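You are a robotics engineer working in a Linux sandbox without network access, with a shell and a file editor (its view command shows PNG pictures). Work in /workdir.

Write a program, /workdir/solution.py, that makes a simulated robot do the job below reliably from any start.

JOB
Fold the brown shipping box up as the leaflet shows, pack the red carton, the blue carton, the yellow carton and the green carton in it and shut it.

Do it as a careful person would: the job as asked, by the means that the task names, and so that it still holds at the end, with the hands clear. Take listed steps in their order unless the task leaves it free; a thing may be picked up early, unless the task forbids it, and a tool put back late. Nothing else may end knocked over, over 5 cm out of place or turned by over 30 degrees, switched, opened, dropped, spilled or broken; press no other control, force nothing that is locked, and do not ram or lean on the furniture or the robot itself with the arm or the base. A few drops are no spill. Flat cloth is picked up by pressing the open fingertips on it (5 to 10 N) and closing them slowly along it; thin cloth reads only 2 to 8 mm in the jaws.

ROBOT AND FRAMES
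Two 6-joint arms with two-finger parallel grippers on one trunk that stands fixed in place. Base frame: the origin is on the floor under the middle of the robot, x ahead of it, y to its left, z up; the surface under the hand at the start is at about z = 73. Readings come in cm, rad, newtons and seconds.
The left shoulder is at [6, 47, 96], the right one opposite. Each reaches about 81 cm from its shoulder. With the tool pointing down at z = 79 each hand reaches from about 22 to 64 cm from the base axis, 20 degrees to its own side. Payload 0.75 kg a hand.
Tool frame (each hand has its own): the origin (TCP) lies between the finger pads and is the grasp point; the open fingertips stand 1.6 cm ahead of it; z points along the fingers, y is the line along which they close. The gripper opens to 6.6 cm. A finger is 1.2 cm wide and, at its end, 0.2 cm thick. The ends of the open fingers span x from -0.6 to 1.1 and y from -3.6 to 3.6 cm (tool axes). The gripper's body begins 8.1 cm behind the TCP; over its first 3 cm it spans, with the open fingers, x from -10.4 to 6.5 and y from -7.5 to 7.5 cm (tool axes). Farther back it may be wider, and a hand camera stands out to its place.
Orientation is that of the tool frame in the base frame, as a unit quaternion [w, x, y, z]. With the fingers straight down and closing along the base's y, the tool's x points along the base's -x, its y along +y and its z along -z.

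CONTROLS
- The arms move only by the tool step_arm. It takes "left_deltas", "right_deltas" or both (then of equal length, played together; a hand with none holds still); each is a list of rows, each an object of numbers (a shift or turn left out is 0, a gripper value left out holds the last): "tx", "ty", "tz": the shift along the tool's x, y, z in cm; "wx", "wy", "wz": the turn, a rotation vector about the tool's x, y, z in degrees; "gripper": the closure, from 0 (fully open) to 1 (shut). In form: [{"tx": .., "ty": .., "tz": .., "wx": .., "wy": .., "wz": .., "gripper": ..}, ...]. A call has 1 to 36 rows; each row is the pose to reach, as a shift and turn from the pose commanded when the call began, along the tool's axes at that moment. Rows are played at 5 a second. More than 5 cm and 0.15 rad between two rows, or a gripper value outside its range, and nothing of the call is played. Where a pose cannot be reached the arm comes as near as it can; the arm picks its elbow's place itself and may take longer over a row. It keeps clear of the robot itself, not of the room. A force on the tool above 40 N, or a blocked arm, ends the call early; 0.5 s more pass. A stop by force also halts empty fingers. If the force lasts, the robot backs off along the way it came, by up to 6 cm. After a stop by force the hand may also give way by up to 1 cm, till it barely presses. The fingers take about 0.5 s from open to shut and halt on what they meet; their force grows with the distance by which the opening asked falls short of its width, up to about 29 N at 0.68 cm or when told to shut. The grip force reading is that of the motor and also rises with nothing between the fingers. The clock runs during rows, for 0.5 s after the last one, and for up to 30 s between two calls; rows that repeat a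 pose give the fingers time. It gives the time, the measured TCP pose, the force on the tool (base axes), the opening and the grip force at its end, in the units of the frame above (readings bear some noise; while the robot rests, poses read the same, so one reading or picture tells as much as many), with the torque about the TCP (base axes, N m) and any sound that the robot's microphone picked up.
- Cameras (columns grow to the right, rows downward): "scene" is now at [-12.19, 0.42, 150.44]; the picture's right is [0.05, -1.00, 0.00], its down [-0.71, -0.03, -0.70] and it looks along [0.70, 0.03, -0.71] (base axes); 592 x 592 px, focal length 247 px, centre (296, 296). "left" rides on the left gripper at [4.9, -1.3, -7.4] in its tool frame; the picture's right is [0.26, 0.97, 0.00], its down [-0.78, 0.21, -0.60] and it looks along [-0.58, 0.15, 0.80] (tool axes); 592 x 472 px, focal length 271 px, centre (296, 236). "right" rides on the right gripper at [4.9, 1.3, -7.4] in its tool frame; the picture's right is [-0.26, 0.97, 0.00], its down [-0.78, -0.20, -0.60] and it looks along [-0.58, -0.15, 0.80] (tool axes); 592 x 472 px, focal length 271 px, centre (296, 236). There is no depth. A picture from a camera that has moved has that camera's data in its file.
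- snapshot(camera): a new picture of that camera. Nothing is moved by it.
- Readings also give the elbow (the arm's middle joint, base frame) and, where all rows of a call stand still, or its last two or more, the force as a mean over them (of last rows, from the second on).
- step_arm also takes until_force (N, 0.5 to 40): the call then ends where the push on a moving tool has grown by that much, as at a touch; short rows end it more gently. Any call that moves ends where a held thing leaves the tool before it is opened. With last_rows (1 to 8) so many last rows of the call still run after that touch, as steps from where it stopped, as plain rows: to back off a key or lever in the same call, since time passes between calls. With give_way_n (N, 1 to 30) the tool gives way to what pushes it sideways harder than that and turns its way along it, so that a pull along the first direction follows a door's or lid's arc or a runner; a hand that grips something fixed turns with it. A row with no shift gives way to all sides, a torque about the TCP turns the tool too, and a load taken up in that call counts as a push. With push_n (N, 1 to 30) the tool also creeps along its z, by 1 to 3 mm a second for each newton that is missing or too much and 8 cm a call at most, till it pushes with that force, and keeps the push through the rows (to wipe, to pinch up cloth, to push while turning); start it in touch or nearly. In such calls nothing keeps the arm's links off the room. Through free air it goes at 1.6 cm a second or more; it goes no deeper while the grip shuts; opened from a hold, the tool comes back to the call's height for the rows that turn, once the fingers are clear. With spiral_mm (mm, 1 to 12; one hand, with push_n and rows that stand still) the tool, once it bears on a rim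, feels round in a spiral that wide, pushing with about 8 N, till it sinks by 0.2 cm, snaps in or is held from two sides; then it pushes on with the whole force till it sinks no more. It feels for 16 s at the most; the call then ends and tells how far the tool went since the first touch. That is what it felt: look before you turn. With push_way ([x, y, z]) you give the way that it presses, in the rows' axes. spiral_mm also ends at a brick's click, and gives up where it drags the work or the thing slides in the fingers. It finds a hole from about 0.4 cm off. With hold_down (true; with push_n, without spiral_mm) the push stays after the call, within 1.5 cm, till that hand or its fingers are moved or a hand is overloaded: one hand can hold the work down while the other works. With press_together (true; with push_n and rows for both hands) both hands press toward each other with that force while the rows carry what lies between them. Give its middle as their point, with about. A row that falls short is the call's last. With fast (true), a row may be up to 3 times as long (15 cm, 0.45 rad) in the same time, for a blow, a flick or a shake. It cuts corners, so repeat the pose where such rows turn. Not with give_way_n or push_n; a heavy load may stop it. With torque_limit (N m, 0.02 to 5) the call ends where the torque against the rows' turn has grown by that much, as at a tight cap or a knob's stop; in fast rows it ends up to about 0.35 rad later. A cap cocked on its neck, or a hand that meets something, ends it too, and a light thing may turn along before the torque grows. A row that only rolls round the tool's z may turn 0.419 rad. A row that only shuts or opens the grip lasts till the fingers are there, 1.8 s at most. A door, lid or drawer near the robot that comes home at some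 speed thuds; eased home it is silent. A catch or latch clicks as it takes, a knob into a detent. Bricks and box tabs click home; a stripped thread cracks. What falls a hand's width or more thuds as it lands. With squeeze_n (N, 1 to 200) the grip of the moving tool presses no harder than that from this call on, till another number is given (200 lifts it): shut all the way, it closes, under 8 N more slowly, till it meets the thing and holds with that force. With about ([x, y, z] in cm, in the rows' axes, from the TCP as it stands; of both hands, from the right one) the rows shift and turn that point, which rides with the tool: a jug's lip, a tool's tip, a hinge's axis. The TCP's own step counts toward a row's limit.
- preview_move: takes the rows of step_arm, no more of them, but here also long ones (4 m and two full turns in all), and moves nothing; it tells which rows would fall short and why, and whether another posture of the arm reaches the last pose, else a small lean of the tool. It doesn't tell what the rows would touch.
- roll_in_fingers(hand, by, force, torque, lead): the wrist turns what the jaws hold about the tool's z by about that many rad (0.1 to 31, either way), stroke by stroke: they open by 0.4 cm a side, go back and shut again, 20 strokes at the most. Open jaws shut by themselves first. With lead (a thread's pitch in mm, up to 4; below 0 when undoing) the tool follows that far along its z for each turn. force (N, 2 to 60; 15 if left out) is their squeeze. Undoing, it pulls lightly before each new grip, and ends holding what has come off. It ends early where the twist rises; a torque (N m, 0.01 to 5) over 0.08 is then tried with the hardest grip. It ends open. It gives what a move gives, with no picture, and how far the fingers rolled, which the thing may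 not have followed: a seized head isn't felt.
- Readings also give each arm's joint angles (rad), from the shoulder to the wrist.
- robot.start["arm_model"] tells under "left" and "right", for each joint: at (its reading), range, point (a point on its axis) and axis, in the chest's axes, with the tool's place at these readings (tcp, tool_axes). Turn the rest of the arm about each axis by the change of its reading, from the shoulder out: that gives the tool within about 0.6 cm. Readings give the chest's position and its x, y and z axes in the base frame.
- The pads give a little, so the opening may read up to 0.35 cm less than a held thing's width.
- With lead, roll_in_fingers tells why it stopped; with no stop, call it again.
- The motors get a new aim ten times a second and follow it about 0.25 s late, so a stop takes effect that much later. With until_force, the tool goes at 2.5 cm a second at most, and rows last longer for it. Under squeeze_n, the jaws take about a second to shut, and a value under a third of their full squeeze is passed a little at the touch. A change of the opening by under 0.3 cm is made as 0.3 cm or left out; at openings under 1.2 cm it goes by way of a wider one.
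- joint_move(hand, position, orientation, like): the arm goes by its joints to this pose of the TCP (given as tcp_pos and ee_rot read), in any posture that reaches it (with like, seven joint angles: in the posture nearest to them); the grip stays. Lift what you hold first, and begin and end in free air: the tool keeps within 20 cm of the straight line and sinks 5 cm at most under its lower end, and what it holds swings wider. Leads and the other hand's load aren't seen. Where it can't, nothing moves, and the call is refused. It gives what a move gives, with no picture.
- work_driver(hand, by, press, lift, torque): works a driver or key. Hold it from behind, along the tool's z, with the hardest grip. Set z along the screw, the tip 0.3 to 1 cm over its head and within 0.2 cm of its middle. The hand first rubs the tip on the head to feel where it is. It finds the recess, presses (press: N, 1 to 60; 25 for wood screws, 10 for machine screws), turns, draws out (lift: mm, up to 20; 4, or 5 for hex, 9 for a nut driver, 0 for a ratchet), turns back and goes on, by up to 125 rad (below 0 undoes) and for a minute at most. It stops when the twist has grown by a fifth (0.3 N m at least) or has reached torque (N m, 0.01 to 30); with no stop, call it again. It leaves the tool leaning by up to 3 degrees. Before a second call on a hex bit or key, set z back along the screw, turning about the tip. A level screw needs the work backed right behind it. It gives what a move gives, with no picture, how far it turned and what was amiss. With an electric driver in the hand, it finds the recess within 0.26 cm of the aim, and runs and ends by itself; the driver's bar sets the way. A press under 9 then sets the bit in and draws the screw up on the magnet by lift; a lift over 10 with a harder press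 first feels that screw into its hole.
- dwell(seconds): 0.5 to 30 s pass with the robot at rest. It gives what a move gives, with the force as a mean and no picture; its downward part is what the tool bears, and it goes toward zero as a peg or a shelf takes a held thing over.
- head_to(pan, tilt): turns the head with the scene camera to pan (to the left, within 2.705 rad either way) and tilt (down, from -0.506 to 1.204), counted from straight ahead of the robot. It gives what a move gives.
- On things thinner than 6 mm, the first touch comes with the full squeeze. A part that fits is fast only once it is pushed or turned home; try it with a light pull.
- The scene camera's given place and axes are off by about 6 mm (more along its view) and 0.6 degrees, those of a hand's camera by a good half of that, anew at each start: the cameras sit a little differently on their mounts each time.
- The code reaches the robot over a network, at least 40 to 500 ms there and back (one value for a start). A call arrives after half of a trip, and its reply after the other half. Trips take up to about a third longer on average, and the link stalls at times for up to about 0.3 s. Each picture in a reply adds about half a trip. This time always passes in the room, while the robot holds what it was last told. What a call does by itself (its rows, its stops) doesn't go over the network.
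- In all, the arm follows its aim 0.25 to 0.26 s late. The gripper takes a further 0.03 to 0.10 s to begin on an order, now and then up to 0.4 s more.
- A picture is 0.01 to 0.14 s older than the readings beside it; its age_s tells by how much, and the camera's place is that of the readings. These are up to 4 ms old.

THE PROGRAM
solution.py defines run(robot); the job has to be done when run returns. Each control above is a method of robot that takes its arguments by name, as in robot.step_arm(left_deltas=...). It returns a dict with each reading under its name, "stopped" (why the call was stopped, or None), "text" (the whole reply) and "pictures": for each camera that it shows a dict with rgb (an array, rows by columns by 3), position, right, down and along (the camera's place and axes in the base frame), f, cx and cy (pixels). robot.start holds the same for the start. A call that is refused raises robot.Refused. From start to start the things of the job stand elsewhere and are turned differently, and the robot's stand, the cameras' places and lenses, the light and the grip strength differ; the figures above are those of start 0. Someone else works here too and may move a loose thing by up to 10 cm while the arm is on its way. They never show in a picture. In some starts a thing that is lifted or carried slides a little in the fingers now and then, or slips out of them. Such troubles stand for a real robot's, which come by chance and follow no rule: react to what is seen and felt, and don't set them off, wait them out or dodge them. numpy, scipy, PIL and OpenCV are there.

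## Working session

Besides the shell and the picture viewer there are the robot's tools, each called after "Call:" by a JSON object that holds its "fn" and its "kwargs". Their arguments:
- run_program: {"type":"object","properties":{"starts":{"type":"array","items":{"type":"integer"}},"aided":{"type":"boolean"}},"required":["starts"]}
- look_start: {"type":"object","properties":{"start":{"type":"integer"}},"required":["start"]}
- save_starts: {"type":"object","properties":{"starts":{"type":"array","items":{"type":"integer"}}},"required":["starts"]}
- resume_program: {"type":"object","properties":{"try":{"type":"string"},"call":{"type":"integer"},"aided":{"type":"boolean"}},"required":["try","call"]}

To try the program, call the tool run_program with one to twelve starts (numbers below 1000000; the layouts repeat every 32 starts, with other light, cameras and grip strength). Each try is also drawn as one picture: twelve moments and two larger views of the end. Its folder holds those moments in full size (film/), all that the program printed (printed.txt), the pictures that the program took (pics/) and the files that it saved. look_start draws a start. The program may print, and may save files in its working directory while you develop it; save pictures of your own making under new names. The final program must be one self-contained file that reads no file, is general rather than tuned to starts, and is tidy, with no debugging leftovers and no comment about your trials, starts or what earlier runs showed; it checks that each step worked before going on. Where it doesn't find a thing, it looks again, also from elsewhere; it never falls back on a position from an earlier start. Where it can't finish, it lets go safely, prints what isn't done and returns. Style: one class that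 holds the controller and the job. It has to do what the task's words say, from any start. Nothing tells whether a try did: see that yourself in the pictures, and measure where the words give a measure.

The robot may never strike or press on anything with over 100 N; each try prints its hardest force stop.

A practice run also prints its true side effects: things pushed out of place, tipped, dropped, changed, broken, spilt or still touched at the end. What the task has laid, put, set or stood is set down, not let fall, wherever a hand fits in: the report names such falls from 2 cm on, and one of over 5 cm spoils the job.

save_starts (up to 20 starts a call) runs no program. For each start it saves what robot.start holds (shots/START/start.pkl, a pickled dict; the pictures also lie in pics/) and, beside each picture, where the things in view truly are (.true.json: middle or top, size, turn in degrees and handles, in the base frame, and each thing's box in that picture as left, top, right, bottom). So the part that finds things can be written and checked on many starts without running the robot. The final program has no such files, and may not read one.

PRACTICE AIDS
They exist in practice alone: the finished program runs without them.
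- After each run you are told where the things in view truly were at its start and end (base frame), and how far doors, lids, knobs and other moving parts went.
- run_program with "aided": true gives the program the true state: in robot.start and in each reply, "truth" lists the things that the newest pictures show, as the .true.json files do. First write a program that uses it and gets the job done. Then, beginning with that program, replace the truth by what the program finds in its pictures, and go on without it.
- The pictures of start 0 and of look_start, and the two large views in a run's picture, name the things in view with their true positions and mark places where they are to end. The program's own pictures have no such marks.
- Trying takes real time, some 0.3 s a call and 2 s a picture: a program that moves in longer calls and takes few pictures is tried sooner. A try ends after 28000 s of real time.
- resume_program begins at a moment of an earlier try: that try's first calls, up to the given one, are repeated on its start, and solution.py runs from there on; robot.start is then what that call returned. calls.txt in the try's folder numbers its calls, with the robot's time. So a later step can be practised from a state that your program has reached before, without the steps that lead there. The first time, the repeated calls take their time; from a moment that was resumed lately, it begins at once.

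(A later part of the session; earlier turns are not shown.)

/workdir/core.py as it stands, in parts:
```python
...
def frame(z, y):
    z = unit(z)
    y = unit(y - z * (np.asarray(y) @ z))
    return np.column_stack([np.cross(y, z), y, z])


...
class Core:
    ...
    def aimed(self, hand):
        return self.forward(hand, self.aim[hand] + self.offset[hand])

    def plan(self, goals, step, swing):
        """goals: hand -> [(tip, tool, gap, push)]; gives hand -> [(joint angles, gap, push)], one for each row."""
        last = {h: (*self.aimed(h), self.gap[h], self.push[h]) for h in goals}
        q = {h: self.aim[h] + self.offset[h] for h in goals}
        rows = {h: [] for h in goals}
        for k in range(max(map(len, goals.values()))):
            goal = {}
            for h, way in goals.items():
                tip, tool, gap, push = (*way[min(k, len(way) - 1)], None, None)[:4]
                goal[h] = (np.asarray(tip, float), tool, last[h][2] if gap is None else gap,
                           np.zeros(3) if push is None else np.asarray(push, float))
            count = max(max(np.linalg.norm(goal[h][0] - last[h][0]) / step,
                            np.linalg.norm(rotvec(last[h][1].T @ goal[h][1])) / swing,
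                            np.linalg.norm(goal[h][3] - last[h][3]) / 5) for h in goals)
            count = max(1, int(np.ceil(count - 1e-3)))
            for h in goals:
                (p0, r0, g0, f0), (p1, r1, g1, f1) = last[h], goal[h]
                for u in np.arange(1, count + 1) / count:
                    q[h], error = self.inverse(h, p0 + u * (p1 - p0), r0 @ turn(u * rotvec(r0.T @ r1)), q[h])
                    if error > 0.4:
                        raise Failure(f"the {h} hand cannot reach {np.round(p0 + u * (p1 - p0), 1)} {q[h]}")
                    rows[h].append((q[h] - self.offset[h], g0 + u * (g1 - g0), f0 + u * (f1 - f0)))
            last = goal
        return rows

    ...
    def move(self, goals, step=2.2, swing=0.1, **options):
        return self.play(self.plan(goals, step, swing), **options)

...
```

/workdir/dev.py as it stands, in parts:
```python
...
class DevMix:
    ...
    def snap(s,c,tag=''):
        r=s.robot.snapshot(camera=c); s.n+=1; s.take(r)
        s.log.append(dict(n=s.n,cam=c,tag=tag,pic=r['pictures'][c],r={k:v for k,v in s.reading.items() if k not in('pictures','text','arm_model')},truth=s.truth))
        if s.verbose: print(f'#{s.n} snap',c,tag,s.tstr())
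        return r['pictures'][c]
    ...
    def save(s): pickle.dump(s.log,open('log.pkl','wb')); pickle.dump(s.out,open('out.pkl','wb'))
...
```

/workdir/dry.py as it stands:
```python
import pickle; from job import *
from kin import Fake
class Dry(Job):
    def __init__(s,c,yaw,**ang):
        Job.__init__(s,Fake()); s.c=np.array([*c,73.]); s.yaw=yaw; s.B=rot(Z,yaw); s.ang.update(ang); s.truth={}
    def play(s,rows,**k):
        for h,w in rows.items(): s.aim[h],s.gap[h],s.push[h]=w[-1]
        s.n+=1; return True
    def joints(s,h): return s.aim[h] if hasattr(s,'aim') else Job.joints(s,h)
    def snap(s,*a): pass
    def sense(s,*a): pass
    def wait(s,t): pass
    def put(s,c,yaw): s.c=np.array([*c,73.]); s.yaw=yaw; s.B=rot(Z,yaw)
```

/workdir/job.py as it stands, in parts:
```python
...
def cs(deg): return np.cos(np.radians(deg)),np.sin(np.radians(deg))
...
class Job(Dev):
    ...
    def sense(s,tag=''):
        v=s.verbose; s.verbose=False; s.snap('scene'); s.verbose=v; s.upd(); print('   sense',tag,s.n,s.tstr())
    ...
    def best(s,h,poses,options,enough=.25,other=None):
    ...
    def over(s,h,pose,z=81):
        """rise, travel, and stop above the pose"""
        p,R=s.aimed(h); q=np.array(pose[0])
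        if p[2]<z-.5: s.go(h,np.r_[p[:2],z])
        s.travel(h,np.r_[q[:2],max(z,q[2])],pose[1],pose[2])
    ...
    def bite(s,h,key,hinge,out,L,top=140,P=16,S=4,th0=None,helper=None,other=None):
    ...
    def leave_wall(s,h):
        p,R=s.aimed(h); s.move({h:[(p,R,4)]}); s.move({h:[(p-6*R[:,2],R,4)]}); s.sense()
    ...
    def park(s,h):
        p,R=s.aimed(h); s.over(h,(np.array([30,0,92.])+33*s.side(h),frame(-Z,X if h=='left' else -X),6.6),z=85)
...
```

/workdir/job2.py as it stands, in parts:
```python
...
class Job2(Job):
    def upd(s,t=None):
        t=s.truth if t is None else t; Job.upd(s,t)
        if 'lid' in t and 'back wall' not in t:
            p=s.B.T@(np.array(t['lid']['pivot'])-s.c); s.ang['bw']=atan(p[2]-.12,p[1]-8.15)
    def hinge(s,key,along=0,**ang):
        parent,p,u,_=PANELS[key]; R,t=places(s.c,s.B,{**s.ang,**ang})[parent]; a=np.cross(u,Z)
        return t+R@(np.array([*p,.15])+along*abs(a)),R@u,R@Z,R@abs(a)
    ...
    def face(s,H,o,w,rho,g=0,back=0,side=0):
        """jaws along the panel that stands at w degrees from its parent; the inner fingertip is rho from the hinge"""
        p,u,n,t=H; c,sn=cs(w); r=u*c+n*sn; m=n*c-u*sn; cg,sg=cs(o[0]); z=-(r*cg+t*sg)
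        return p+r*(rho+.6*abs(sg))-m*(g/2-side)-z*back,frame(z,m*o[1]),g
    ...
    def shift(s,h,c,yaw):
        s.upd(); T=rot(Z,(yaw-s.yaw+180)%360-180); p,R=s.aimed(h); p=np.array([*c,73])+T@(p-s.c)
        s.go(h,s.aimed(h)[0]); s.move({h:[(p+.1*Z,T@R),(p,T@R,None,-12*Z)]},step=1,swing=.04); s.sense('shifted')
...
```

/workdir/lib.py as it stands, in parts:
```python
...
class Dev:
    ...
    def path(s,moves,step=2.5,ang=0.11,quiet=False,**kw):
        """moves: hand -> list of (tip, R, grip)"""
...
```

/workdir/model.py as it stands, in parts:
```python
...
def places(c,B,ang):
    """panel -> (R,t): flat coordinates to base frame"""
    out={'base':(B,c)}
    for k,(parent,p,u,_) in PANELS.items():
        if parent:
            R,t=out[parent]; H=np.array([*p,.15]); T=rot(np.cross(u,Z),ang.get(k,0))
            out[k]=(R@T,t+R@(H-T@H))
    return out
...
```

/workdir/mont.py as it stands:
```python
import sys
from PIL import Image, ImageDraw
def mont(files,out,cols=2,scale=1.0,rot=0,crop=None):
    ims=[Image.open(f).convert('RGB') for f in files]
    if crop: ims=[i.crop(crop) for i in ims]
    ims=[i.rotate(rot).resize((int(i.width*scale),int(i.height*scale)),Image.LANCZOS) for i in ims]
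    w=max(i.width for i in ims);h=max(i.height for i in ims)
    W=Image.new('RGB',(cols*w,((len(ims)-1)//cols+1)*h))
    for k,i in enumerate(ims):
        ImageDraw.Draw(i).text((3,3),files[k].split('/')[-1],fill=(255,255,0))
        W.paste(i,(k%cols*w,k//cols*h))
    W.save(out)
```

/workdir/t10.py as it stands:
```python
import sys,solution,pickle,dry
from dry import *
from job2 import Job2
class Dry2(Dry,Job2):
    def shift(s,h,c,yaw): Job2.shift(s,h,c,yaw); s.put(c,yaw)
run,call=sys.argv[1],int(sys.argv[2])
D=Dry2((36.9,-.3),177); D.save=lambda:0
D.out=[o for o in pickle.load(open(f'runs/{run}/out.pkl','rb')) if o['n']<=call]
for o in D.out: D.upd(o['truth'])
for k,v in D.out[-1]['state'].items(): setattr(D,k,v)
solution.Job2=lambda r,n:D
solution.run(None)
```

Call:
{"fn": "resume_program", "kwargs": {"try": "057_start0", "call": 341, "aided": true}}

```text
start 0: the program ran to its end; ended at 773 s after 32 calls; force stops 0; side effects: spares parcel front is still touched; spares parcel inner is still touched; picture: runs/058_start0/film.png
truly, at the start (base frame, cm): brown shipping box middle [43.1, 3.1, 73.1], turned 161.0 degrees; red carton middle [51.0, 33.5, 74.2], turned -124.0 degrees; brown shipping box inside top [43.1, 3.0, 73.3], turned 161.0 degrees; blue carton middle [40.9, 43.4, 74.2], turned 110.0 degrees; yellow carton middle [37.6, -35.3, 73.9], turned 110.0 degrees; green carton middle [61.9, -40.6, 74.1], turned -74.0 degrees; brown shipping box lid middle [36.3, -16.4, 73.1], turned to 0.0 degrees (shut 90.0, open 0.0); brown shipping box back wall middle [39.6, -6.9, 73.1], turned to -0.0 degrees (shut 90.0, open 0.0); brown shipping box left lid wing middle [46.6, -20.3, 73.1], turned to 0.0 degrees (shut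 90.0, open 0.0); brown shipping box right front ear middle [35.3, 17.2, 73.1], turned to -0.0 degrees (shut 90.0, open 0.0); brown shipping box lid flap middle [33.1, -25.4, 73.1], turned to 0.0 degrees (shut 90.0, open 0.0); brown shipping box left back ear middle [51.0, -10.8, 73.1], turned to 0.0 degrees (shut 90.0, open 0.0); brown shipping box right lid wing middle [25.8, -13.0, 73.1], turned to 0.0 degrees (shut 90.0, open 0.0); brown shipping box wall top middle [47.5, 15.7, 73.1], turned to -0.0 degrees (shut 90.0, open 0.0); brown shipping box front wall middle [46.6, 13.1, 73.1], turned to -0.0 degrees (shut 90.0, open 0.0); brown shipping box inner wall middle [48.4, 18.2, 73.1], turned to -0.0 degrees (shut 90.0, open 0.0)
truly, at the end (base frame, cm): brown shipping box middle [45.7, 5.1, 73.1], turned 179.0 degrees; red carton middle [51.0, 33.5, 74.2], turned -124.0 degrees; brown shipping box inside top [45.7, 4.9, 73.3], turned 179.0 degrees; blue carton middle [40.9, 43.4, 74.2], turned 110.0 degrees; yellow carton middle [37.2, -36.9, 73.9], turned 113.0 degrees; green carton middle [61.9, -40.6, 74.1], turned -74.0 degrees; brown shipping box inner wall middle [45.8, 12.6, 75.7], turned to 100.4 degrees (shut 90.0, open 0.0); brown shipping box wall top middle [45.9, 12.9, 78.0], turned to 80.0 degrees (shut 90.0, open 0.0); brown shipping box front wall middle [45.9, 13.3, 75.6], turned to 89.7 degrees (shut 90.0, open 0.0); brown shipping box left side middle [55.4, 4.8, 75.6], turned to 88.8 degrees (shut 90.0, open 0.0); brown shipping box right side middle [36.0, 5.3, 75.6], turned to 88.8 degrees (shut 90.0, open 0.0); brown shipping box left back ear middle [52.5, -2.9, 75.6], turned to 90.7 degrees (shut 90.0, open 0.0); brown shipping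 box right back ear middle [38.5, -2.6, 75.6], turned to 88.2 degrees (shut 90.0, open 0.0); brown shipping box back wall middle [45.4, -5.3, 74.0], turned to 21.3 degrees (shut 90.0, open 0.0); brown shipping box lid flap middle [45.0, -23.7, 81.1], turned to 1.2 degrees (shut 90.0, open 0.0); brown shipping box right lid wing middle [35.4, -14.1, 79.4], turned to 71.8 degrees (shut 90.0, open 0.0)
truly, parts that move: brown shipping box lid turns from 90 (shut) to 0 (open) degrees: 0 at the start, -2.2 to 3.5 on the way, -0.4 at the end; brown shipping box back wall turns from 90 (shut) to 0 (open) degrees: -0 at the start, -0 to 48.6 on the way, 21.3 at the end; brown shipping box left lid wing turns from 90 (shut) to 0 (open) degrees: 0 at the start, 0 to 122.6 on the way, 66.7 at the end; brown shipping box right front ear turns from 90 (shut) to 0 (open) degrees: -0 at the start, -0 to -0 on the way, -0 at the end; brown shipping box lid flap turns from 90 (shut) to 0 (open) degrees: 0 at the start, 0 to 1.7 on the way, 1.2 at the end; brown shipping box left back ear turns from 90 (shut) to 0 (open) degrees: 0 at the start, 0 to 90.8 on the way, 90.7 at the end; brown shipping box right lid wing turns from 90 (shut) to 0 (open) degrees: 0 at the start, 0 to 131.3 on the way, 71.8 at the end; brown shipping box wall top turns from 90 (shut) to 0 (open) degrees: -0 at the start, -0 to 80.6 on the way, 80 at the end
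89 sL=89 beR=88 beL=91 fw=90 wt=80 iw=100 lid=-2 flap=1 wL=77
#350 R[-8.66 21.96  7.94] e[ 0.23 -0.14  0.21] F[-2. -4. -3.] w0.5/6 | [39.9, 5.8, 73.1] 154.0 t0 sR=89 sL=89 beL=91 fw=90 wt=80 iw=100 bw=25 lid=-2 flap=1 wL=100
#351 R[-8.42 21.98  7.69] e[ 0.17 -0.2   0.13] F[ 2. -0.  3.] w0.5/6 | [40.0, 5.8, 73.1] 155.0 t0 sR=89 sL=89 beL=91 fw=90 wt=80 iw=100 bw=24 lid=-2 flap=1 wL=122
#353 R[-9.15 21.94  8.04] e[ 0.09 -0.18  0.27] F[3. 5. 1.] w2.6/0 | [40.0, 5.7, 73.2] 155.0 t0 sR=89 sL=89 beL=91 fw=90 wt=80 iw=100 bw=24 lid=-2 flap=1 wL=68
#354 R[-9.65 22.7  13.66] e[ 0.04  0.07 -0.08] F[ 0.  1. -3.] w2.6/0 | [40.0, 5.7, 73.2] 155.0 t0 sR=89 sL=89 beR=88 beL=91 fw=90 wt=80 iw=100 lid=-2 flap=1 wL=67
   sense  355 [40.0, 5.7, 73.2] 155.0 t0 sR=89 sL=89 beR=88 beL=91 fw=90 wt=80 iw=100 lid=-2 flap=1 wL=67
   sense  357 [40.0, 5.7, 73.1] 155.0 t0 sR=89 sL=89 beR=88 beL=91 fw=90 wt=80 iw=100 bw=27 flap=1 wL=67
   sense shifted 360 [45.6, 5.1, 73.1] 179.0 t0 sR=89 sL=89 fw=90 wt=80 iw=100 bw=27 lid=-2 flap=1 wR=1 wL=67
   option (30, -1) [-1.26  0.19 -1.29  0.1  -0.06 -0.06]
   clear ['lid:3.3', 'lid:0.2', 'lid:0.3', 'lid:0.3', 'lid:0.3', 'lid:0.2', 'flap:-0.0', 'lid:0.3', 'flap:4.2']
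#363 R[ 9.99 22.39  7.74] e[0.11 0.18 0.23] F[ 4.  2. -2.] w0.6/6 | [45.9, 5.1, 73.1] -179.0 t0 sR=89 sL=89 fw=90 wt=80 iw=100 bw=26 lid=-2 flap=1 wR=30 wL=67
#364 R[ 9.32 22.21  7.93] e[-0.27  0.1   0.22] F[1. 5. 2.] w0.2/29 | [45.9, 5.1, 73.1] -180.0 t0 sR=89 sL=89 fw=90 wt=80 iw=100 bw=23 lid=-1 flap=1 wR=63 wL=67
#365 R[ 8.87 22.    8.1 ] e[-0.37 -0.07  0.32] F[2. 5. 2.] w0.2/29 | [45.8, 5.1, 73.1] 180.0 t0 sR=89 sL=89 fw=90 wt=80 iw=100 bw=23 lid=-1 flap=1 wR=85 wL=67
#366 R[ 8.66 21.97  7.97] e[-0.23 -0.13  0.24] F[3. 4. 1.] w0.2/29 | [45.6, 5.1, 73.1] 179.0 t0 sR=89 sL=89 fw=90 wt=80 iw=100 bw=24 lid=-2 flap=1 wR=108 wL=67
#367 R[ 8.39 21.97  7.74] e[-0.2  -0.21  0.18] F[4. 4. 0.] w0.2/29 | [45.5, 5.1, 73.2] 178.0 t0 sR=89 sL=89 fw=90 wt=80 iw=100 bw=24 lid=-2 flap=1 wR=131 wL=67
#369 R[ 8.84 21.99  7.98] e[-0.   -0.25  0.2 ] F[-4. -5. -2.] w2.7/0 | [45.7, 5.1, 73.1] 179.0 t0 sR=89 sL=89 fw=90 wt=80 iw=100 bw=21 flap=1 wR=72 wL=67
#370 R[ 9.32 22.66 13.87] e[ 0.03 -0.12  0.14] F[ 1.  0. -4.] w2.7/0 | [45.7, 5.1, 73.1] 179.0 t0 sR=89 sL=89 fw=90 wt=80 iw=100 bw=21 flap=1 wR=72 wL=67
   sense  371 [45.7, 5.1, 73.1] 179.0 t0 sR=89 sL=89 fw=90 wt=80 iw=100 bw=21 flap=1 wR=72 wL=67
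   sense  373 [45.7, 5.1, 73.1] 179.0 t0 sR=89 sL=89 fw=90 wt=80 iw=100 bw=21 flap=1 wR=72 wL=67
```

```bash
cd /workdir && head -12 runs/058_start0/printed.txt | cut -c1-200; sed -n '/^34[6-9]/p;/^36[2-4]/p' runs/058_start0/calls.txt | cut -c1-300
```

```text
   sense shifted 344 [39.9, 5.8, 73.1] 155.0 t0 sR=89 sL=89 beR=88 beL=91 fw=90 wt=80 iw=100 bw=26 flap=1
   option (30, 1) [0.42]
   clear ['lid:3.3', 'lid:0.2', 'lid:0.3', 'lid:0.3', 'lid:0.3', 'lid:0.2', 'flap:-0.0', 'lid:0.3', 'flap:4.2']
#347 R[-10.3   22.24   7.46] e[-0.42  0.03 -0.04] F[-11.  -8.  -6.] w0.5/4 | [39.9, 5.8, 73.2] 154.0 t1 sR=89 sL=89 beR=88 beL=91 fw=90 wt=80 iw=100 lid=-2 flap=1 wL=32
#348 R[-9.93 22.05  7.9 ] e[-0.34 -0.06  0.21] F[-7. -8. -3.] w0.5/5 | [39.9, 5.8, 73.2] 154.0 t0 sR=89 sL=89 beR=88 beL=91 fw=90 wt=80 iw=100 lid=-2 flap=1 wL=54
#349 R[-9.28 21.95  8.03] e[-0.04 -0.13  0.25] F[-4. -7. -2.] w0.5/5 | [39.9, 5.8, 73.1] 154.0 t0 sR=89 sL=89 beR=88 beL=91 fw=90 wt=80 iw=100 lid=-2 flap=1 wL=77
#350 R[-8.66 21.96  7.94] e[ 0.23 -0.14  0.21] F[-2. -4. -3.] w0.5/6 | [39.9, 5.8, 73.1] 154.0 t0 sR=89 sL=89 beL=91 fw=90 wt=80 iw=100 bw=25 lid=-2 flap=1 wL=100
#351 R[-8.42 21.98  7.69] e[ 0.17 -0.2   0.13] F[ 2. -0.  3.] w0.5/6 | [40.0, 5.8, 73.1] 155.0 t0 sR=89 sL=89 beL=91 fw=90 wt=80 iw=100 bw=24 lid=-2 flap=1 wL=122
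#353 R[-9.15 21.94  8.04] e[ 0.09 -0.18  0.27] F[3. 5. 1.] w2.6/0 | [40.0, 5.7, 73.2] 155.0 t0 sR=89 sL=89 beL=91 fw=90 wt=80 iw=100 bw=24 lid=-2 flap=1 wL=68
#354 R[-9.65 22.7  13.66] e[ 0.04  0.07 -0.08] F[ 0.  1. -3.] w2.6/0 | [40.0, 5.7, 73.2] 155.0 t0 sR=89 sL=89 beR=88 beL=91 fw=90 wt=80 iw=100 lid=-2 flap=1 wL=67
   sense  355 [40.0, 5.7, 73.2] 155.0 t0 sR=89 sL=89 beR=88 beL=91 fw=90 wt=80 iw=100 lid=-2 flap=1 wL=67
   sense  357 [40.0, 5.7, 73.1] 155.0 t0 sR=89 sL=89 beR=88 beL=91 fw=90 wt=80 iw=100 bw=27 flap=1 wL=67
346 721.6 s step_arm
347 723.7 s step_arm
348 725.8 s step_arm
349 727.8 s step_arm
362 752.2 s step_arm
363 754.3 s step_arm
364 757.0 s step_arm
```

```bash
cd /workdir && python3 - <<'E'
s=open('core.py').read()
s=s.replace("rows[h].append((q[h] - self.offset[h], g0 + u * (g1 - g0), f0 + u * (f1 - f0)))","gap = g0 + u * (g1 - g0)\n                    rows[h].append((q[h] - self.offset[h], 0 if g1 == 0 and gap < 0.8 else gap, f0 + u * (f1 - f0)))")
open('core.py','w').write(s)
E
cat >> job2.py <<'E'
    def fold_flap(s,h,top=141,lead=42):
        s.upd(); b0=s.ang['bw']+s.ang['lid']; H=lambda b:s.hinge('flap',0,bw=b,lid=0)
        way=lambda o:[s.face(H(b0),o,lead,.4,4.6,5,.3),s.face(H(b0),o,lead,.4,4.6,0,.3),s.face(H(b0),o,lead,.6)]+[s.face(H(b),o,w,.6) for b,w in ((8,70),(3,100),(2,top),(15,110),(30,85))]+[s.face(H(30),o,85,.6,3,0,1.5),s.face(H(30),o,85,.6,3,6,1.5)]
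        o=s.best(h,way,[(l,f) for l in (0,15,30,-15) for f in (1,-1)],.2); w=way(o)
        s.over(h,w[0],z=86); s.move({h:w[:2]},squeeze_n=200); s.verbose=True
        s.move({h:[w[2]]*2},step=.5)
        for p in w[3:]: s.move({h:[p]},swing=.08,step=1.2)
        s.verbose=False; s.sense()
    def on_front(s,o,up=0,P=0,g=5):
        c,sn=cs(o[0]); R=frame(s.B@(-Z*c+Y*sn),s.B@X*o[1]); return s.W(0,-7.8+.6*c,5.1+.6*sn+up),R,g,-P*Z
    def press_front(s,h):
        s.upd(); o=s.best(h,lambda o:[s.on_front(o,5),s.on_front(o)],[(l,f) for l in (45,38,30) for f in (1,-1)],.15)
        s.over(h,s.on_front(o,4),z=83); s.move({h:[s.on_front(o,.5),s.on_front(o),s.on_front(o,0,18)]},step=1)
    def sweep_pose(s,o,b,l,r,off=.5,tilt=42):
        R,t=places(s.c,s.B,dict(bw=b,lid=l))['lid']; c,sn=cs(tilt); cg,sg=cs(o[0])
        T=frame(s.B@(-(Z*c+Y*sn)*cg-X*sg),s.B@(Y*c-Z*sn)*o[1])
        return R@np.array([0,12.95+r,-off])+t,T,0
E
cat > solution.py <<'E'
import sys; sys.path.insert(0,'/workdir')
from job2 import *
def run(robot):
    d=Job2(robot,'058_start0'); h='left'; r='right'
    try:
        d.shift(h,(40,4),182); d.fold_flap(r); d.park(r); d.sense()
        d.leave_wall(h); d.press_front(h); d.sense()
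    finally: d.save()
E
python3 t10.py 058_start0 373
```

```text
   option (15, 1) [ 0.12 -1.84  0.22]
   option (45, 1) [0.59]
```

Call:
{"fn": "resume_program", "kwargs": {"try": "058_start0", "call": 373, "aided": true}}

```text
start 0: the program ran to its end; ended at 820 s after 24 calls; force stops 0; side effects: spares parcel roll is still touched; picture: runs/059_start0/film.png
truly, at the start (base frame, cm): brown shipping box middle [43.1, 3.1, 73.1], turned 161.0 degrees; red carton middle [51.0, 33.5, 74.2], turned -124.0 degrees; brown shipping box inside top [43.1, 3.0, 73.3], turned 161.0 degrees; blue carton middle [40.9, 43.4, 74.2], turned 110.0 degrees; yellow carton middle [37.6, -35.3, 73.9], turned 110.0 degrees; green carton middle [61.9, -40.6, 74.1], turned -74.0 degrees; brown shipping box lid middle [36.3, -16.4, 73.1], turned to 0.0 degrees (shut 90.0, open 0.0); brown shipping box back wall middle [39.6, -6.9, 73.1], turned to -0.0 degrees (shut 90.0, open 0.0); brown shipping box left lid wing middle [46.6, -20.3, 73.1], turned to 0.0 degrees (shut 90.0, open 0.0); brown shipping box right front ear middle [35.3, 17.2, 73.1], turned to -0.0 degrees (shut 90.0, open 0.0); brown shipping box lid flap middle [33.1, -25.4, 73.1], turned to 0.0 degrees (shut 90.0, open 0.0); brown shipping box left back ear middle [51.0, -10.8, 73.1], turned to 0.0 degrees (shut 90.0, open 0.0); brown shipping box right lid wing middle [25.8, -13.0, 73.1], turned to 0.0 degrees (shut 90.0, open 0.0); brown shipping box wall top middle [47.5, 15.7, 73.1], turned to -0.0 degrees (shut 90.0, open 0.0); brown shipping box front wall middle [46.6, 13.1, 73.1], turned to -0.0 degrees (shut 90.0, open 0.0); brown shipping box inner wall middle [48.4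, 18.2, 73.1], turned to -0.0 degrees (shut 90.0, open 0.0)
truly, at the end (base frame, cm): brown shipping box middle [39.9, 4.1, 73.1], turned -178.0 degrees; red carton middle [51.0, 33.5, 74.2], turned -124.0 degrees; brown shipping box inside top [39.9, 4.0, 73.3], turned -178.0 degrees; blue carton middle [40.9, 43.4, 74.2], turned 110.0 degrees; yellow carton middle [37.2, -36.9, 73.9], turned 113.0 degrees; green carton middle [61.9, -40.6, 74.1], turned -74.0 degrees; brown shipping box wall top middle [39.6, 12.0, 78.0], turned to 79.4 degrees (shut 90.0, open 0.0); brown shipping box inner wall middle [39.6, 11.6, 75.7], turned to 99.6 degrees (shut 90.0, open 0.0); brown shipping box front wall middle [39.6, 12.3, 75.6], turned to 89.8 degrees (shut 90.0, open 0.0); brown shipping box right side middle [30.2, 3.7, 75.6], turned to 88.8 degrees (shut 90.0, open 0.0); brown shipping box left side middle [49.6, 4.5, 75.6], turned to 88.8 degrees (shut 90.0, open 0.0); brown shipping box left back ear middle [47.2, -3.4, 75.6], turned to 90.7 degrees (shut 90.0, open 0.0); brown shipping box right back ear middle [33.2, -4.0, 75.6], turned to 88.1 degrees (shut 90.0, open 0.0); brown shipping box back wall middle [40.3, -6.4, 73.7], turned to 12.8 degrees (shut 90.0, open 0.0); brown shipping box lid flap middle [41.0, -23.9, 79.4], turned to 71.2 degrees (shut 90.0, open 0.0); brown shipping box right lid wing middle [30.9, -16.5, 77.6], turned to 71.7 degrees (shut 90.0, open 0.0)
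truly, parts that move: brown shipping box lid turns from 90 (shut) to 0 (open) degrees: 0 at the start, -2.2 to 1.2 on the way, -0.6 at the end; brown shipping box back wall turns from 90 (shut) to 0 (open) degrees: -0 at the start, -0 to 26.6 on the way, 12.8 at the end; brown shipping box left lid wing turns from 90 (shut) to 0 (open) degrees: 0 at the start, 0 to 122.6 on the way, 66.7 at the end; brown shipping box right front ear turns from 90 (shut) to 0 (open) degrees: -0 at the start, -0 to -0 on the way, -0 at the end; brown shipping box lid flap turns from 90 (shut) to 0 (open) degrees: 0 at the start, 0 to 138.8 on the way, 71.2 at the end; brown shipping box left back ear turns from 90 (shut) to 0 (open) degrees: 0 at the start, 0 to 90.8 on the way, 90.7 at the end; brown shipping box right lid wing turns from 90 (shut) to 0 (open) degrees: 0 at the start, 0 to 131.3 on the way, 71.7 at the end; brown shipping box wall top turns from 90 (shut) to 0 (open) degrees: -0 at the start, -0 to 80.4 on the way, 79.4 at the end
   sense shifted 376 [40.0, 4.0, 73.1] -178.0 t0 sR=89 sL=89 feL=90 beR=88 beL=91 fw=90 wt=80 iw=101 bw=22 flap=1
   option (15, 1) [ 0.12 -0.08  0.22]
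#379 R[-0.23 27.37  8.44] e[-0.24  0.12  0.38] F[ 1.  5. -0.] w0.2/29 | [40.0, 4.1, 73.1] -177.0 t0 sR=89 sL=89 feL=90 fw=90 wt=80 iw=101 flap=39 wR=72 wL=67
#380 R[-0.32 28.21  3.96] e[-0.32 -0.    0.28] F[3. 7. 4.] w0.2/30 | [40.0, 4.2, 73.1] -177.0 t0 sR=89 sL=89 feL=90 fw=90 wt=80 iw=101 flap=69 wR=72 wL=67
#381 R[-0.13 27.81  2.2 ] e[-0.13 -0.24  0.26] F[2. 4. 2.] w0.2/30 | [40.0, 4.2, 73.1] -177.0 t0 sR=89 sL=89 feL=90 fw=90 wt=80 iw=101 flap=98 wR=72 wL=67
#382 R[-0.11 27.15  1.59] e[-0.11 -0.49  0.29] F[2. 3. 3.] w0.2/30 | [40.0, 4.2, 73.1] -177.0 t0 sR=89 sL=89 feL=90 fw=90 wt=80 iw=101 flap=139 wR=72 wL=67
#383 R[ 0.1  26.86  6.06] e[ 0.1  -0.28  0.09] F[-4. -7. -2.] w0.2/30 | [39.9, 4.1, 73.1] -178.0 t0 sR=89 sL=89 feL=90 fw=90 wt=80 iw=101 flap=110 wR=72 wL=67
#384 R[ 0.14 25.15 10.87] e[ 0.14 -0.08 -0.02] F[-3. -4. -3.] w0.2/29 | [39.9, 4.1, 73.2] -178.0 t0 sR=89 sL=89 feL=90 fw=90 wt=80 iw=101 lid=1 flap=86 wR=72 wL=67
#385 R[ 0.15 25.22 10.82] e[ 0.15 -0.01 -0.06] F[-2. -2. -2.] w3.0/0 | [39.9, 4.1, 73.1] -178.0 t0 sR=89 sL=89 feL=90 fw=90 wt=80 iw=101 flap=71 wR=72 wL=67
#386 R[ 1.68 22.75 16.22] e[ 0.13 -0.04  0.08] F[ 1.  2. -4.] w3.0/0 | [39.9, 4.1, 73.1] -178.0 t0 sR=89 sL=89 feL=90 beL=91 fw=90 wt=80 iw=101 flap=71 wR=72
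   sense  387 [39.9, 4.1, 73.1] -178.0 t0 sR=89 sL=89 feL=90 beL=91 fw=90 wt=80 iw=101 flap=71 wR=72
   sense  389 [39.9, 4.1, 73.1] -178.0 t0 sR=89 sL=89 feL=90 beR=88 beL=91 fw=90 wt=80 iw=101 bw=13 flap=71
   sense  392 [39.9, 4.1, 73.1] -178.0 t0 sR=89 sL=89 feL=90 beR=88 beL=91 fw=90 wt=79 iw=100 bw=13 flap=71
   option (45, 1) [0.59]
   sense  397 [39.9, 4.1, 73.1] -178.0 t0 sR=89 sL=89 feL=90 beR=88 beL=91 fw=90 wt=79 iw=100 bw=13 flap=71
```

```bash
cd /workdir && cat >> job2.py <<'E'
    def sweep_at(s,o,b,l,r,P=0,fwd=0):
        p,R,g=s.sweep_pose(o,b,l,r)
        if r>15: p=p-2.2*s.B@(Y*cs(68)[0]+Z*cs(68)[1])+.3*s.B@Y
        return p-fwd*s.B@Y,R,g,-P*Z
E
cat > solution.py <<'E'
import sys; sys.path.insert(0,'/workdir')
from job2 import *
def run(robot):
    d=Job2(robot,'059_start0'); h='left'; r='right'
    try:
        b0=d.ang['bw']
        steps=[(b0-3,0,15.3),(30,0,15.3),(50,0,15.3),(68,0,15.3),(80,10,11),(88,20,8),(90,35,6.5),(90,48,6),(90,58,6),(90,66,6),(90,72,6),(90,78,6)]
        def way(o):
            w=[d.sweep_at(o,*k) for k in steps]; return [(w[0][0]+3*d.B@Y+Z,*w[0][1:])]+w
        o=d.best(r,way,[(l,f) for l in (0,15,-15) for f in (1,-1)],.2); w=way(o)
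        d.over(r,w[0],z=85); d.move({r:w[:2]}); d.verbose=True
        for p in w[2:]: d.move({r:[p]},step=1)
        d.snap('left'); d.snap('right'); d.snap('scene')
    finally: d.save()
E
python3 t10.py 059_start0 397
```

```text
   option (0, -1) [-0.72  0.44]
```

Call:
{"fn": "resume_program", "kwargs": {"try": "059_start0", "call": 397, "aided": true}}

```text
start 0: the program ran to its end; ended at 847 s after 16 calls; force stops 0; side effects: spares parcel lid is still touched; spares parcel roll is still touched; picture: runs/060_start0/film.png
truly, at the start (base frame, cm): brown shipping box middle [43.1, 3.1, 73.1], turned 161.0 degrees; red carton middle [51.0, 33.5, 74.2], turned -124.0 degrees; brown shipping box inside top [43.1, 3.0, 73.3], turned 161.0 degrees; blue carton middle [40.9, 43.4, 74.2], turned 110.0 degrees; yellow carton middle [37.6, -35.3, 73.9], turned 110.0 degrees; green carton middle [61.9, -40.6, 74.1], turned -74.0 degrees; brown shipping box lid middle [36.3, -16.4, 73.1], turned to 0.0 degrees (shut 90.0, open 0.0); brown shipping box back wall middle [39.6, -6.9, 73.1], turned to -0.0 degrees (shut 90.0, open 0.0); brown shipping box left lid wing middle [46.6, -20.3, 73.1], turned to 0.0 degrees (shut 90.0, open 0.0); brown shipping box right front ear middle [35.3, 17.2, 73.1], turned to -0.0 degrees (shut 90.0, open 0.0); brown shipping box lid flap middle [33.1, -25.4, 73.1], turned to 0.0 degrees (shut 90.0, open 0.0); brown shipping box left back ear middle [51.0, -10.8, 73.1], turned to 0.0 degrees (shut 90.0, open 0.0); brown shipping box right lid wing middle [25.8, -13.0, 73.1], turned to 0.0 degrees (shut 90.0, open 0.0); brown shipping box wall top middle [47.5, 15.7, 73.1], turned to -0.0 degrees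 (shut 90.0, open 0.0); brown shipping box front wall middle [46.6, 13.1, 73.1], turned to -0.0 degrees (shut 90.0, open 0.0); brown shipping box inner wall middle [48.4, 18.2, 73.1], turned to -0.0 degrees (shut 90.0, open 0.0)
truly, at the end (base frame, cm): brown shipping box middle [40.9, 5.3, 73.1], turned -172.0 degrees; red carton middle [51.0, 33.5, 74.2], turned -124.0 degrees; brown shipping box inside top [40.9, 5.1, 73.3], turned -172.0 degrees; blue carton middle [40.9, 43.4, 74.2], turned 110.0 degrees; yellow carton middle [37.2, -36.9, 73.9], turned 113.0 degrees; green carton middle [61.9, -40.6, 74.1], turned -74.0 degrees; brown shipping box wall top middle [39.8, 13.0, 78.0], turned to 80.3 degrees (shut 90.0, open 0.0); brown shipping box lid middle [41.3, 2.5, 83.6], turned to 41.3 degrees (shut 90.0, open 0.0); brown shipping box inner wall middle [39.8, 12.6, 75.7], turned to 98.8 degrees (shut 90.0, open 0.0); brown shipping box front wall middle [39.7, 13.3, 75.6], turned to 90.6 degrees (shut 90.0, open 0.0); brown shipping box back wall middle [42.1, -2.7, 75.6], turned to 91.4 degrees (shut 90.0, open 0.0); brown shipping box lid flap middle [40.3, 9.4, 88.4], turned to 71.0 degrees (shut 90.0, open 0.0); brown shipping box right lid wing middle [31.4, 2.5, 82.6], turned to 71.7 degrees (shut 90.0, open 0.0); brown shipping box right back ear middle [34.8, -2.5, 75.6], turned to 112.1 degrees (shut 90.0, open 0.0); brown shipping box left side middle [50.5, 6.7, 75.6], turned to 88.8 degrees (shut 90.0, open 0.0); brown shipping box right side middle [31.3, 3.9, 75.6], turned to 88.6 degrees (shut 90.0, open 0.0)
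truly, parts that move: brown shipping box lid turns from 90 (shut) to 0 (open) degrees: 0 at the start, -0.6 to 41.8 on the way, 41.3 at the end; brown shipping box back wall turns from 90 (shut) to 0 (open) degrees: -0 at the start, -0 to 91.4 on the way, 91.4 at the end; brown shipping box left lid wing turns from 90 (shut) to 0 (open) degrees: 0 at the start, 0 to 66.7 on the way, 64.7 at the end; brown shipping box right front ear turns from 90 (shut) to 0 (open) degrees: -0 at the start, -0 to -0 on the way, -0 at the end; brown shipping box lid flap turns from 90 (shut) to 0 (open) degrees: 0 at the start, 0 to 138.8 on the way, 71 at the end; brown shipping box left back ear turns from 90 (shut) to 0 (open) degrees: 0 at the start, 0 to 109.9 on the way, 109.9 at the end; brown shipping box right lid wing turns from 90 (shut) to 0 (open) degrees: 0 at the start, 0 to 71.8 on the way, 71.7 at the end; brown shipping box wall top turns from 90 (shut) to 0 (open) degrees: -0 at the start, -0 to 80.3 on the way, 80.3 at the end
   option (0, -1) [-0.72  0.44]
#400 R[ 0.12 25.15  7.6 ] e[ 0.12 -0.21 -0.  ] F[ 2.  1. -3.] w0.0/23 | [39.9, 4.1, 73.1] -178.0 t0 sR=89 sL=89 fw=90 wt=79 iw=100 bw=28 lid=1 flap=71 wR=72 wL=67
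#401 R[ 0.09 20.99 13.11] e[ 0.09 -0.05  0.02] F[ 0. -0. -4.] w0.0/23 | [39.9, 4.1, 73.2] -178.0 t0 sR=89 sL=89 fw=90 wt=79 iw=100 bw=44 lid=4 flap=71 wR=72 wL=67
#402 R[ 0.14 15.81 16.53] e[0.14 0.05 0.03] F[ 1.  1. -3.] w0.0/22 | [39.9, 4.1, 73.2] -178.0 t0 sR=89 sL=89 fw=90 wt=80 iw=100 bw=60 lid=7 flap=71 wR=72 wL=67
#403 R[ 0.04  9.69 16.03] e[0.04 0.05 0.15] F[4. 5. 1.] w0.0/23 | [39.9, 4.1, 73.2] -178.0 t0 sR=89 sL=89 fw=90 wt=80 iw=99 bw=79 lid=8 flap=71 wR=72 wL=67
#404 R[-0.01  6.65 13.  ] e[-0.01  0.18  0.24] F[3. 5. 2.] w0.0/23 | [39.9, 4.1, 73.2] -178.0 t0 sR=89 sL=89 fw=90 wt=80 iw=99 bw=90 lid=10 flap=71 wR=72 wL=67
#405 R[-0.11  5.01 11.02] e[-0.11  0.06  0.37] F[4. 6. 4.] w0.0/23 | [39.9, 4.1, 73.1] -178.0 t0 beR=90 beL=91 fw=90 wt=80 iw=99 bw=90 lid=27 flap=71 wR=72 wL=67
#406 R[-0.18  4.05 10.07] e[-0.18 -0.07  0.62] F[3. 5. 4.] w0.0/23 | [39.9, 4.1, 73.1] -178.0 t0 beR=90 beL=91 fw=90 wt=80 iw=99 bw=90 lid=38 flap=71 wR=72 wL=67
#407 R[-0.38  3.62  9.77] e[-0.38  0.21  1.09] F[ 7. 14. 10.] w0.0/22 | [40.0, 4.3, 73.1] -177.0 t0 beR=92 beL=92 fw=91 wt=80 iw=99 bw=91 lid=42 flap=71 wR=72 wL=66
#408 R[-0.87  3.31  9.71] e[-0.87  0.38  1.73] F[ 7. 19. 16.] w0.0/23 | [40.4, 4.6, 73.1] -175.0 t0 beR=98 beL=98 fw=91 wt=80 iw=99 bw=91 lid=42 flap=71 wR=72 wL=66
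#409 R[-1.28  2.99  9.67] e[-1.28  0.35  2.24] F[ 7. 19. 18.] w0.0/22 | [40.7, 5.0, 73.1] -173.0 t0 beR=104 beL=104 fw=91 wt=80 iw=99 bw=91 lid=42 flap=71 wR=72 wL=65
#410 R[-1.61  2.72  9.73] e[-1.61  0.3   2.9 ] F[ 7. 19. 21.] w0.0/23 | [40.9, 5.3, 73.1] -172.0 t0 beR=109 beL=109 fw=91 wt=80 iw=99 bw=91 lid=41 flap=71 wR=72 wL=65
#411 snap left  [40.9, 5.3, 73.1] -172.0 t0 beR=110 beL=110 fw=91 wt=80 iw=99 bw=91 lid=41 flap=71 wR=72 wL=65
#412 snap right  [40.9, 5.3, 73.1] -172.0 t0 sL=89 beR=111 fw=91 wt=80 iw=99 bw=91 lid=41 flap=71 wR=72 wL=65
#413 snap scene  [40.9, 5.3, 73.1] -172.0 t0 sR=89 sL=89 beR=112 fw=91 wt=80 iw=99 bw=91 lid=41 flap=71 wR=72
```

```bash
cd /workdir && ls runs/060_start0/pics && python3 -c "
from mont import mont
import glob
from PIL import Image
f=sorted(glob.glob('runs/060_start0/pics/*.png'))
im=Image.open([x for x in f if 'scene' in x][-1]).crop((220,240,400,400)).resize((592,526),Image.LANCZOS); im.save('pics/b.png')
mont([x for x in f if 'scene' not in x][-2:]+['pics/b.png'],'pics/m.png',3,1)"
```

```text
468_scene.json
468_scene.png
482_left.json
482_left.png
483_right.json
483_right.png
484_scene.json
484_scene.png
```

View /workdir/pics/m.png

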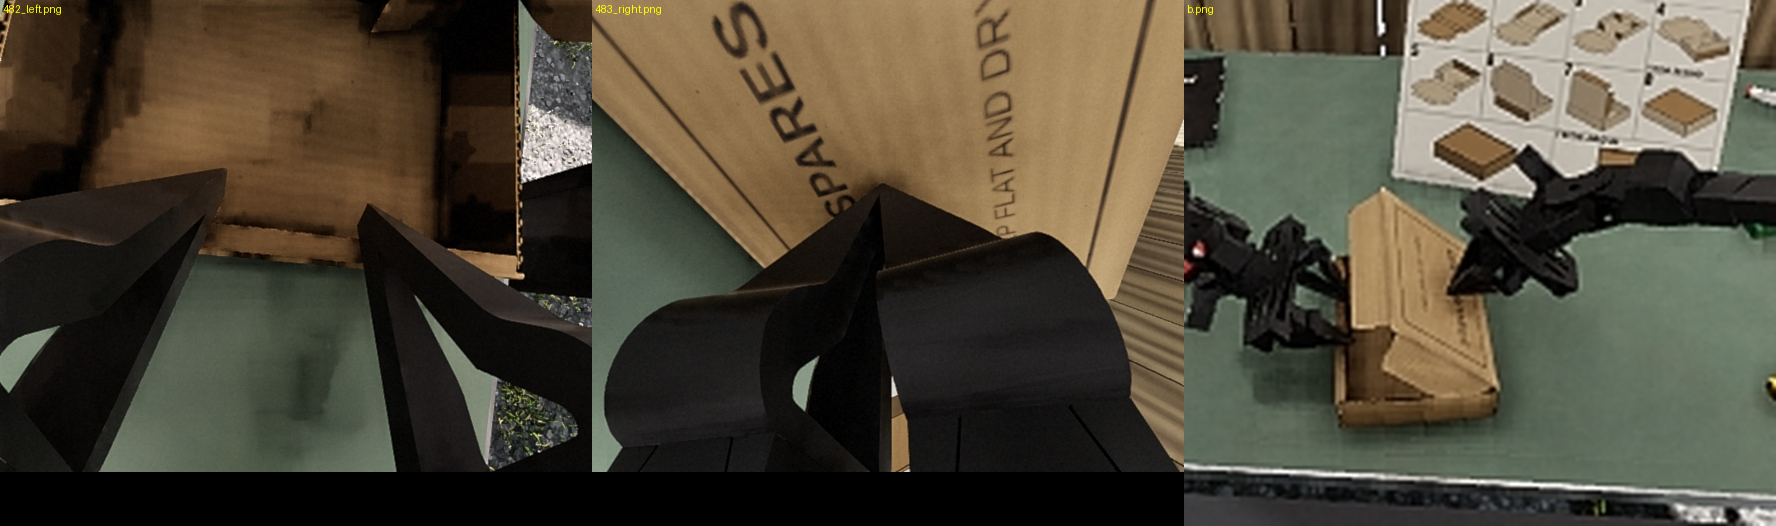

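```bash
cd /workdir
cat > solution.py <<'E'
import sys; sys.path.insert(0,'/workdir')
from job2 import *
def run(robot):
    d=Job2(robot,'059_start0'); h='left'; r='right'
    try:
        d.bite(r,'wR',(9.2,21.5),X,3.8,top=166); d.bite(r,'wL',(-9.2,21.5),-X,3.8,top=166); d.park(r); d.sense()
    finally: d.save()
E
python3 t10.py 059_start0 389
```

```text
   option (12, 42) [0.23]
bite 72 a=4.6 72:72/0/0.9/a5.0 84:72/0/1.2/a5.2 95:72/0/1.4/a5.2 107:72/0/1.8/a5.4 119:72/0/2.3/a5.5 131:72/0/3.1/a5.8 143:72/0/3.8/a6.0 155:72/0/4.5/a6.3 167:72/0/5.3/a6.6 held 71.7
   option (6, 42) [0.1  0.24]
bite 67 a=4.3 67:67/0/0.9/a4.7 79:67/0/1.4/a5.0 92:67/0/1.6/a5.0 104:67/0/1.9/a5.1 117:67/0/2.4/a5.2 129:67/0/3.2/a5.5 142:67/0/3.9/a5.7 154:67/0/4.6/a6.0 167:67/0/5.4/a6.3 held 66.7
```

Call:
{"fn": "resume_program", "kwargs": {"try": "059_start0", "call": 389, "aided": true}}

```text
start 0: the program ran to its end; ended at 877 s after 36 calls; force stops 0; side effects: spares parcel front is still touched; spares parcel inner is still touched; picture: runs/061_start0/film.png
truly, at the start (base frame, cm): brown shipping box middle [43.1, 3.1, 73.1], turned 161.0 degrees; red carton middle [51.0, 33.5, 74.2], turned -124.0 degrees; brown shipping box inside top [43.1, 3.0, 73.3], turned 161.0 degrees; blue carton middle [40.9, 43.4, 74.2], turned 110.0 degrees; yellow carton middle [37.6, -35.3, 73.9], turned 110.0 degrees; green carton middle [61.9, -40.6, 74.1], turned -74.0 degrees; brown shipping box lid middle [36.3, -16.4, 73.1], turned to 0.0 degrees (shut 90.0, open 0.0); brown shipping box back wall middle [39.6, -6.9, 73.1], turned to -0.0 degrees (shut 90.0, open 0.0); brown shipping box left lid wing middle [46.6, -20.3, 73.1], turned to 0.0 degrees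 (shut 90.0, open 0.0); brown shipping box right front ear middle [35.3, 17.2, 73.1], turned to -0.0 degrees (shut 90.0, open 0.0); brown shipping box lid flap middle [33.1, -25.4, 73.1], turned to 0.0 degrees (shut 90.0, open 0.0); brown shipping box left back ear middle [51.0, -10.8, 73.1], turned to 0.0 degrees (shut 90.0, open 0.0); brown shipping box right lid wing middle [25.8, -13.0, 73.1], turned to 0.0 degrees (shut 90.0, open 0.0); brown shipping box wall top middle [47.5, 15.7, 73.1], turned to -0.0 degrees (shut 90.0, open 0.0); brown shipping box front wall middle [46.6, 13.1, 73.1], turned to -0.0 degrees (shut 90.0, open 0.0); brown shipping box inner wall middle [48.4, 18.2, 73.1], turned to -0.0 degrees (shut 90.0, open 0.0)
truly, at the end (base frame, cm): brown shipping box middle [40.0, 4.3, 73.1], turned -177.0 degrees; red carton middle [51.0, 33.5, 74.2], turned -124.0 degrees; brown shipping box inside top [40.0, 4.1, 73.3], turned -177.0 degrees; blue carton middle [40.9, 43.4, 74.2], turned 110.0 degrees; yellow carton middle [37.2, -36.9, 73.9], turned 113.0 degrees; brown shipping box inner wall middle [39.6, 11.8, 75.7], turned to 100.7 degrees (shut 90.0, open 0.0); brown shipping box front wall middle [39.5, 12.4, 75.6], turned to 90.1 degrees (shut 90.0, open 0.0); brown shipping box wall top middle [39.6, 12.1, 78.0], turned to 79.8 degrees (shut 90.0, open 0.0); brown shipping box left side middle [49.6, 4.8, 75.6], turned to 88.8 degrees (shut 90.0, open 0.0); brown shipping box right side middle [30.3, 3.8, 75.6], turned to 88.8 degrees (shut 90.0, open 0.0); brown shipping box left back ear middle [47.4, -3.1, 75.6], turned to 90.6 degrees (shut 90.0, open 0.0); brown shipping box right back ear middle [33.4, -4.0, 75.6], turned to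 88.1 degrees (shut 90.0, open 0.0); brown shipping box back wall middle [40.5, -6.3, 73.2], turned to 1.6 degrees (shut 90.0, open 0.0); brown shipping box lid flap middle [41.5, -24.6, 75.2], turned to 70.9 degrees (shut 90.0, open 0.0); brown shipping box right lid wing middle [32.2, -17.1, 75.1], turned to 99.8 degrees (shut 90.0, open 0.0); brown shipping box lid middle [41.0, -16.3, 73.3], turned to -1.4 degrees (shut 90.0, open 0.0)
truly, parts that move: brown shipping box lid turns from 90 (shut) to 0 (open) degrees: 0 at the start, -2 to 1.2 on the way, -1.4 at the end; brown shipping box back wall turns from 90 (shut) to 0 (open) degrees: -0 at the start, -0.1 to 21.5 on the way, 1.6 at the end; brown shipping box left lid wing turns from 90 (shut) to 0 (open) degrees: 0 at the start, 0 to 172 on the way, 100.3 at the end; brown shipping box right front ear turns from 90 (shut) to 0 (open) degrees: -0 at the start, -0 to -0 on the way, -0 at the end; brown shipping box lid flap turns from 90 (shut) to 0 (open) degrees: 0 at the start, 0 to 138.8 on the way, 70.9 at the end; brown shipping box left back ear turns from 90 (shut) to 0 (open) degrees: 0 at the start, 0 to 90.7 on the way, 90.6 at the end; brown shipping box right lid wing turns from 90 (shut) to 0 (open) degrees: 0 at the start, 0 to 172 on the way, 99.8 at the end; brown shipping box wall top turns from 90 (shut) to 0 (open) degrees: -0 at the start, -0 to 80 on the way, 79.8 at the end
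   option (12, 42) [0.23]
bite 72 a=4.6 72:74/0/-0.5/a4.5 84:86/0/-0.6/a4.6 95:97/0/-0.4/a4.2 107:106/0/-0.1/a4.2 119:123/0/-0.5/a4.3 131:137/0/-0.8/a4.1 143:150/0/-0.9/a4.0 155:162/0/-0.9/a4.0 167:172/0/-0.7/a4.0 held 172.0
   sense  405 [40.1, 4.4, 73.1] -176.0 t0 sR=89 sL=89 beR=88 fw=90 wt=80 iw=101 bw=2 flap=71 wR=100
   option (6, 42) [0.08 0.23]
bite 67 a=4.3 67:78/0/-0.8/a4.1 79:86/0/-0.5/a4.0 92:98/0/-0.4/a4.1 104:112/0/-0.4/a4.2 117:122/0/-0.3/a4.3 129:138/0/-0.6/a4.1 142:152/0/-0.7/a4.1 154:166/0/-1.0/a3.9 167:172/0/-0.7/a4.0 held 172.0
   sense  422 [40.0, 4.3, 73.1] -177.0 t0 sR=89 sL=89 beL=91 fw=90 wt=80 iw=101 bw=2 lid=-1 flap=71 wL=100
   sense  425 [40.0, 4.3, 73.1] -177.0 t0 sR=89 sL=89 beR=88 beL=91 fw=90 wt=80 iw=101 bw=2 lid=-1 flap=71 wR=100
```

```bash
cd /workdir && cat > solution.py <<'E'
import sys; sys.path.insert(0,'/workdir')
from job2 import *
def run(robot):
    d=Job2(robot,'061_start0'); h='left'; r='right'
    try:
        O=d.W(0,-8.3,0); p,R=d.aimed(h)
        def tilted(k,P=0):
            T=rot(d.B@X,k*8); return O+T@(p-O),T@R,0,-P*Z
        steps=[(10,0,15.3),(30,0,15.3),(50,0,15.3),(68,0,15.3),(80,10,11),(88,20,8),(90,35,7),(90,48,7),(90,58,7),(90,66,7),(90,72,7),(90,78,7)]
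        def way(o):
            w=[d.sweep_at(o,*k) for k in steps]; return [(w[0][0]+3*d.B@Y+Z,*w[0][1:])]+w
        o=d.best(r,way,[(l,f) for l in (0,15,-15) for f in (1,-1)],.2); w=way(o)
        d.move({h:[tilted(0),tilted(1,3)]},swing=.03)
        d.over(r,w[0],z=85); d.move({r:w[:2]}); d.move({h:[tilted(0),tilted(0,12)],r:[w[2]]},swing=.03); d.sense()
        d.leave_wall(h); d.press_front(h); d.verbose=True
        for p in w[3:]: d.move({r:[p]},step=1)
        d.snap('left'); d.snap('scene')
    finally: d.save()
E
python3 t10.py 061_start0 425
```

```text
   option (0, -1) [-0.7   0.23]
   option (45, 1) [0.58]
```

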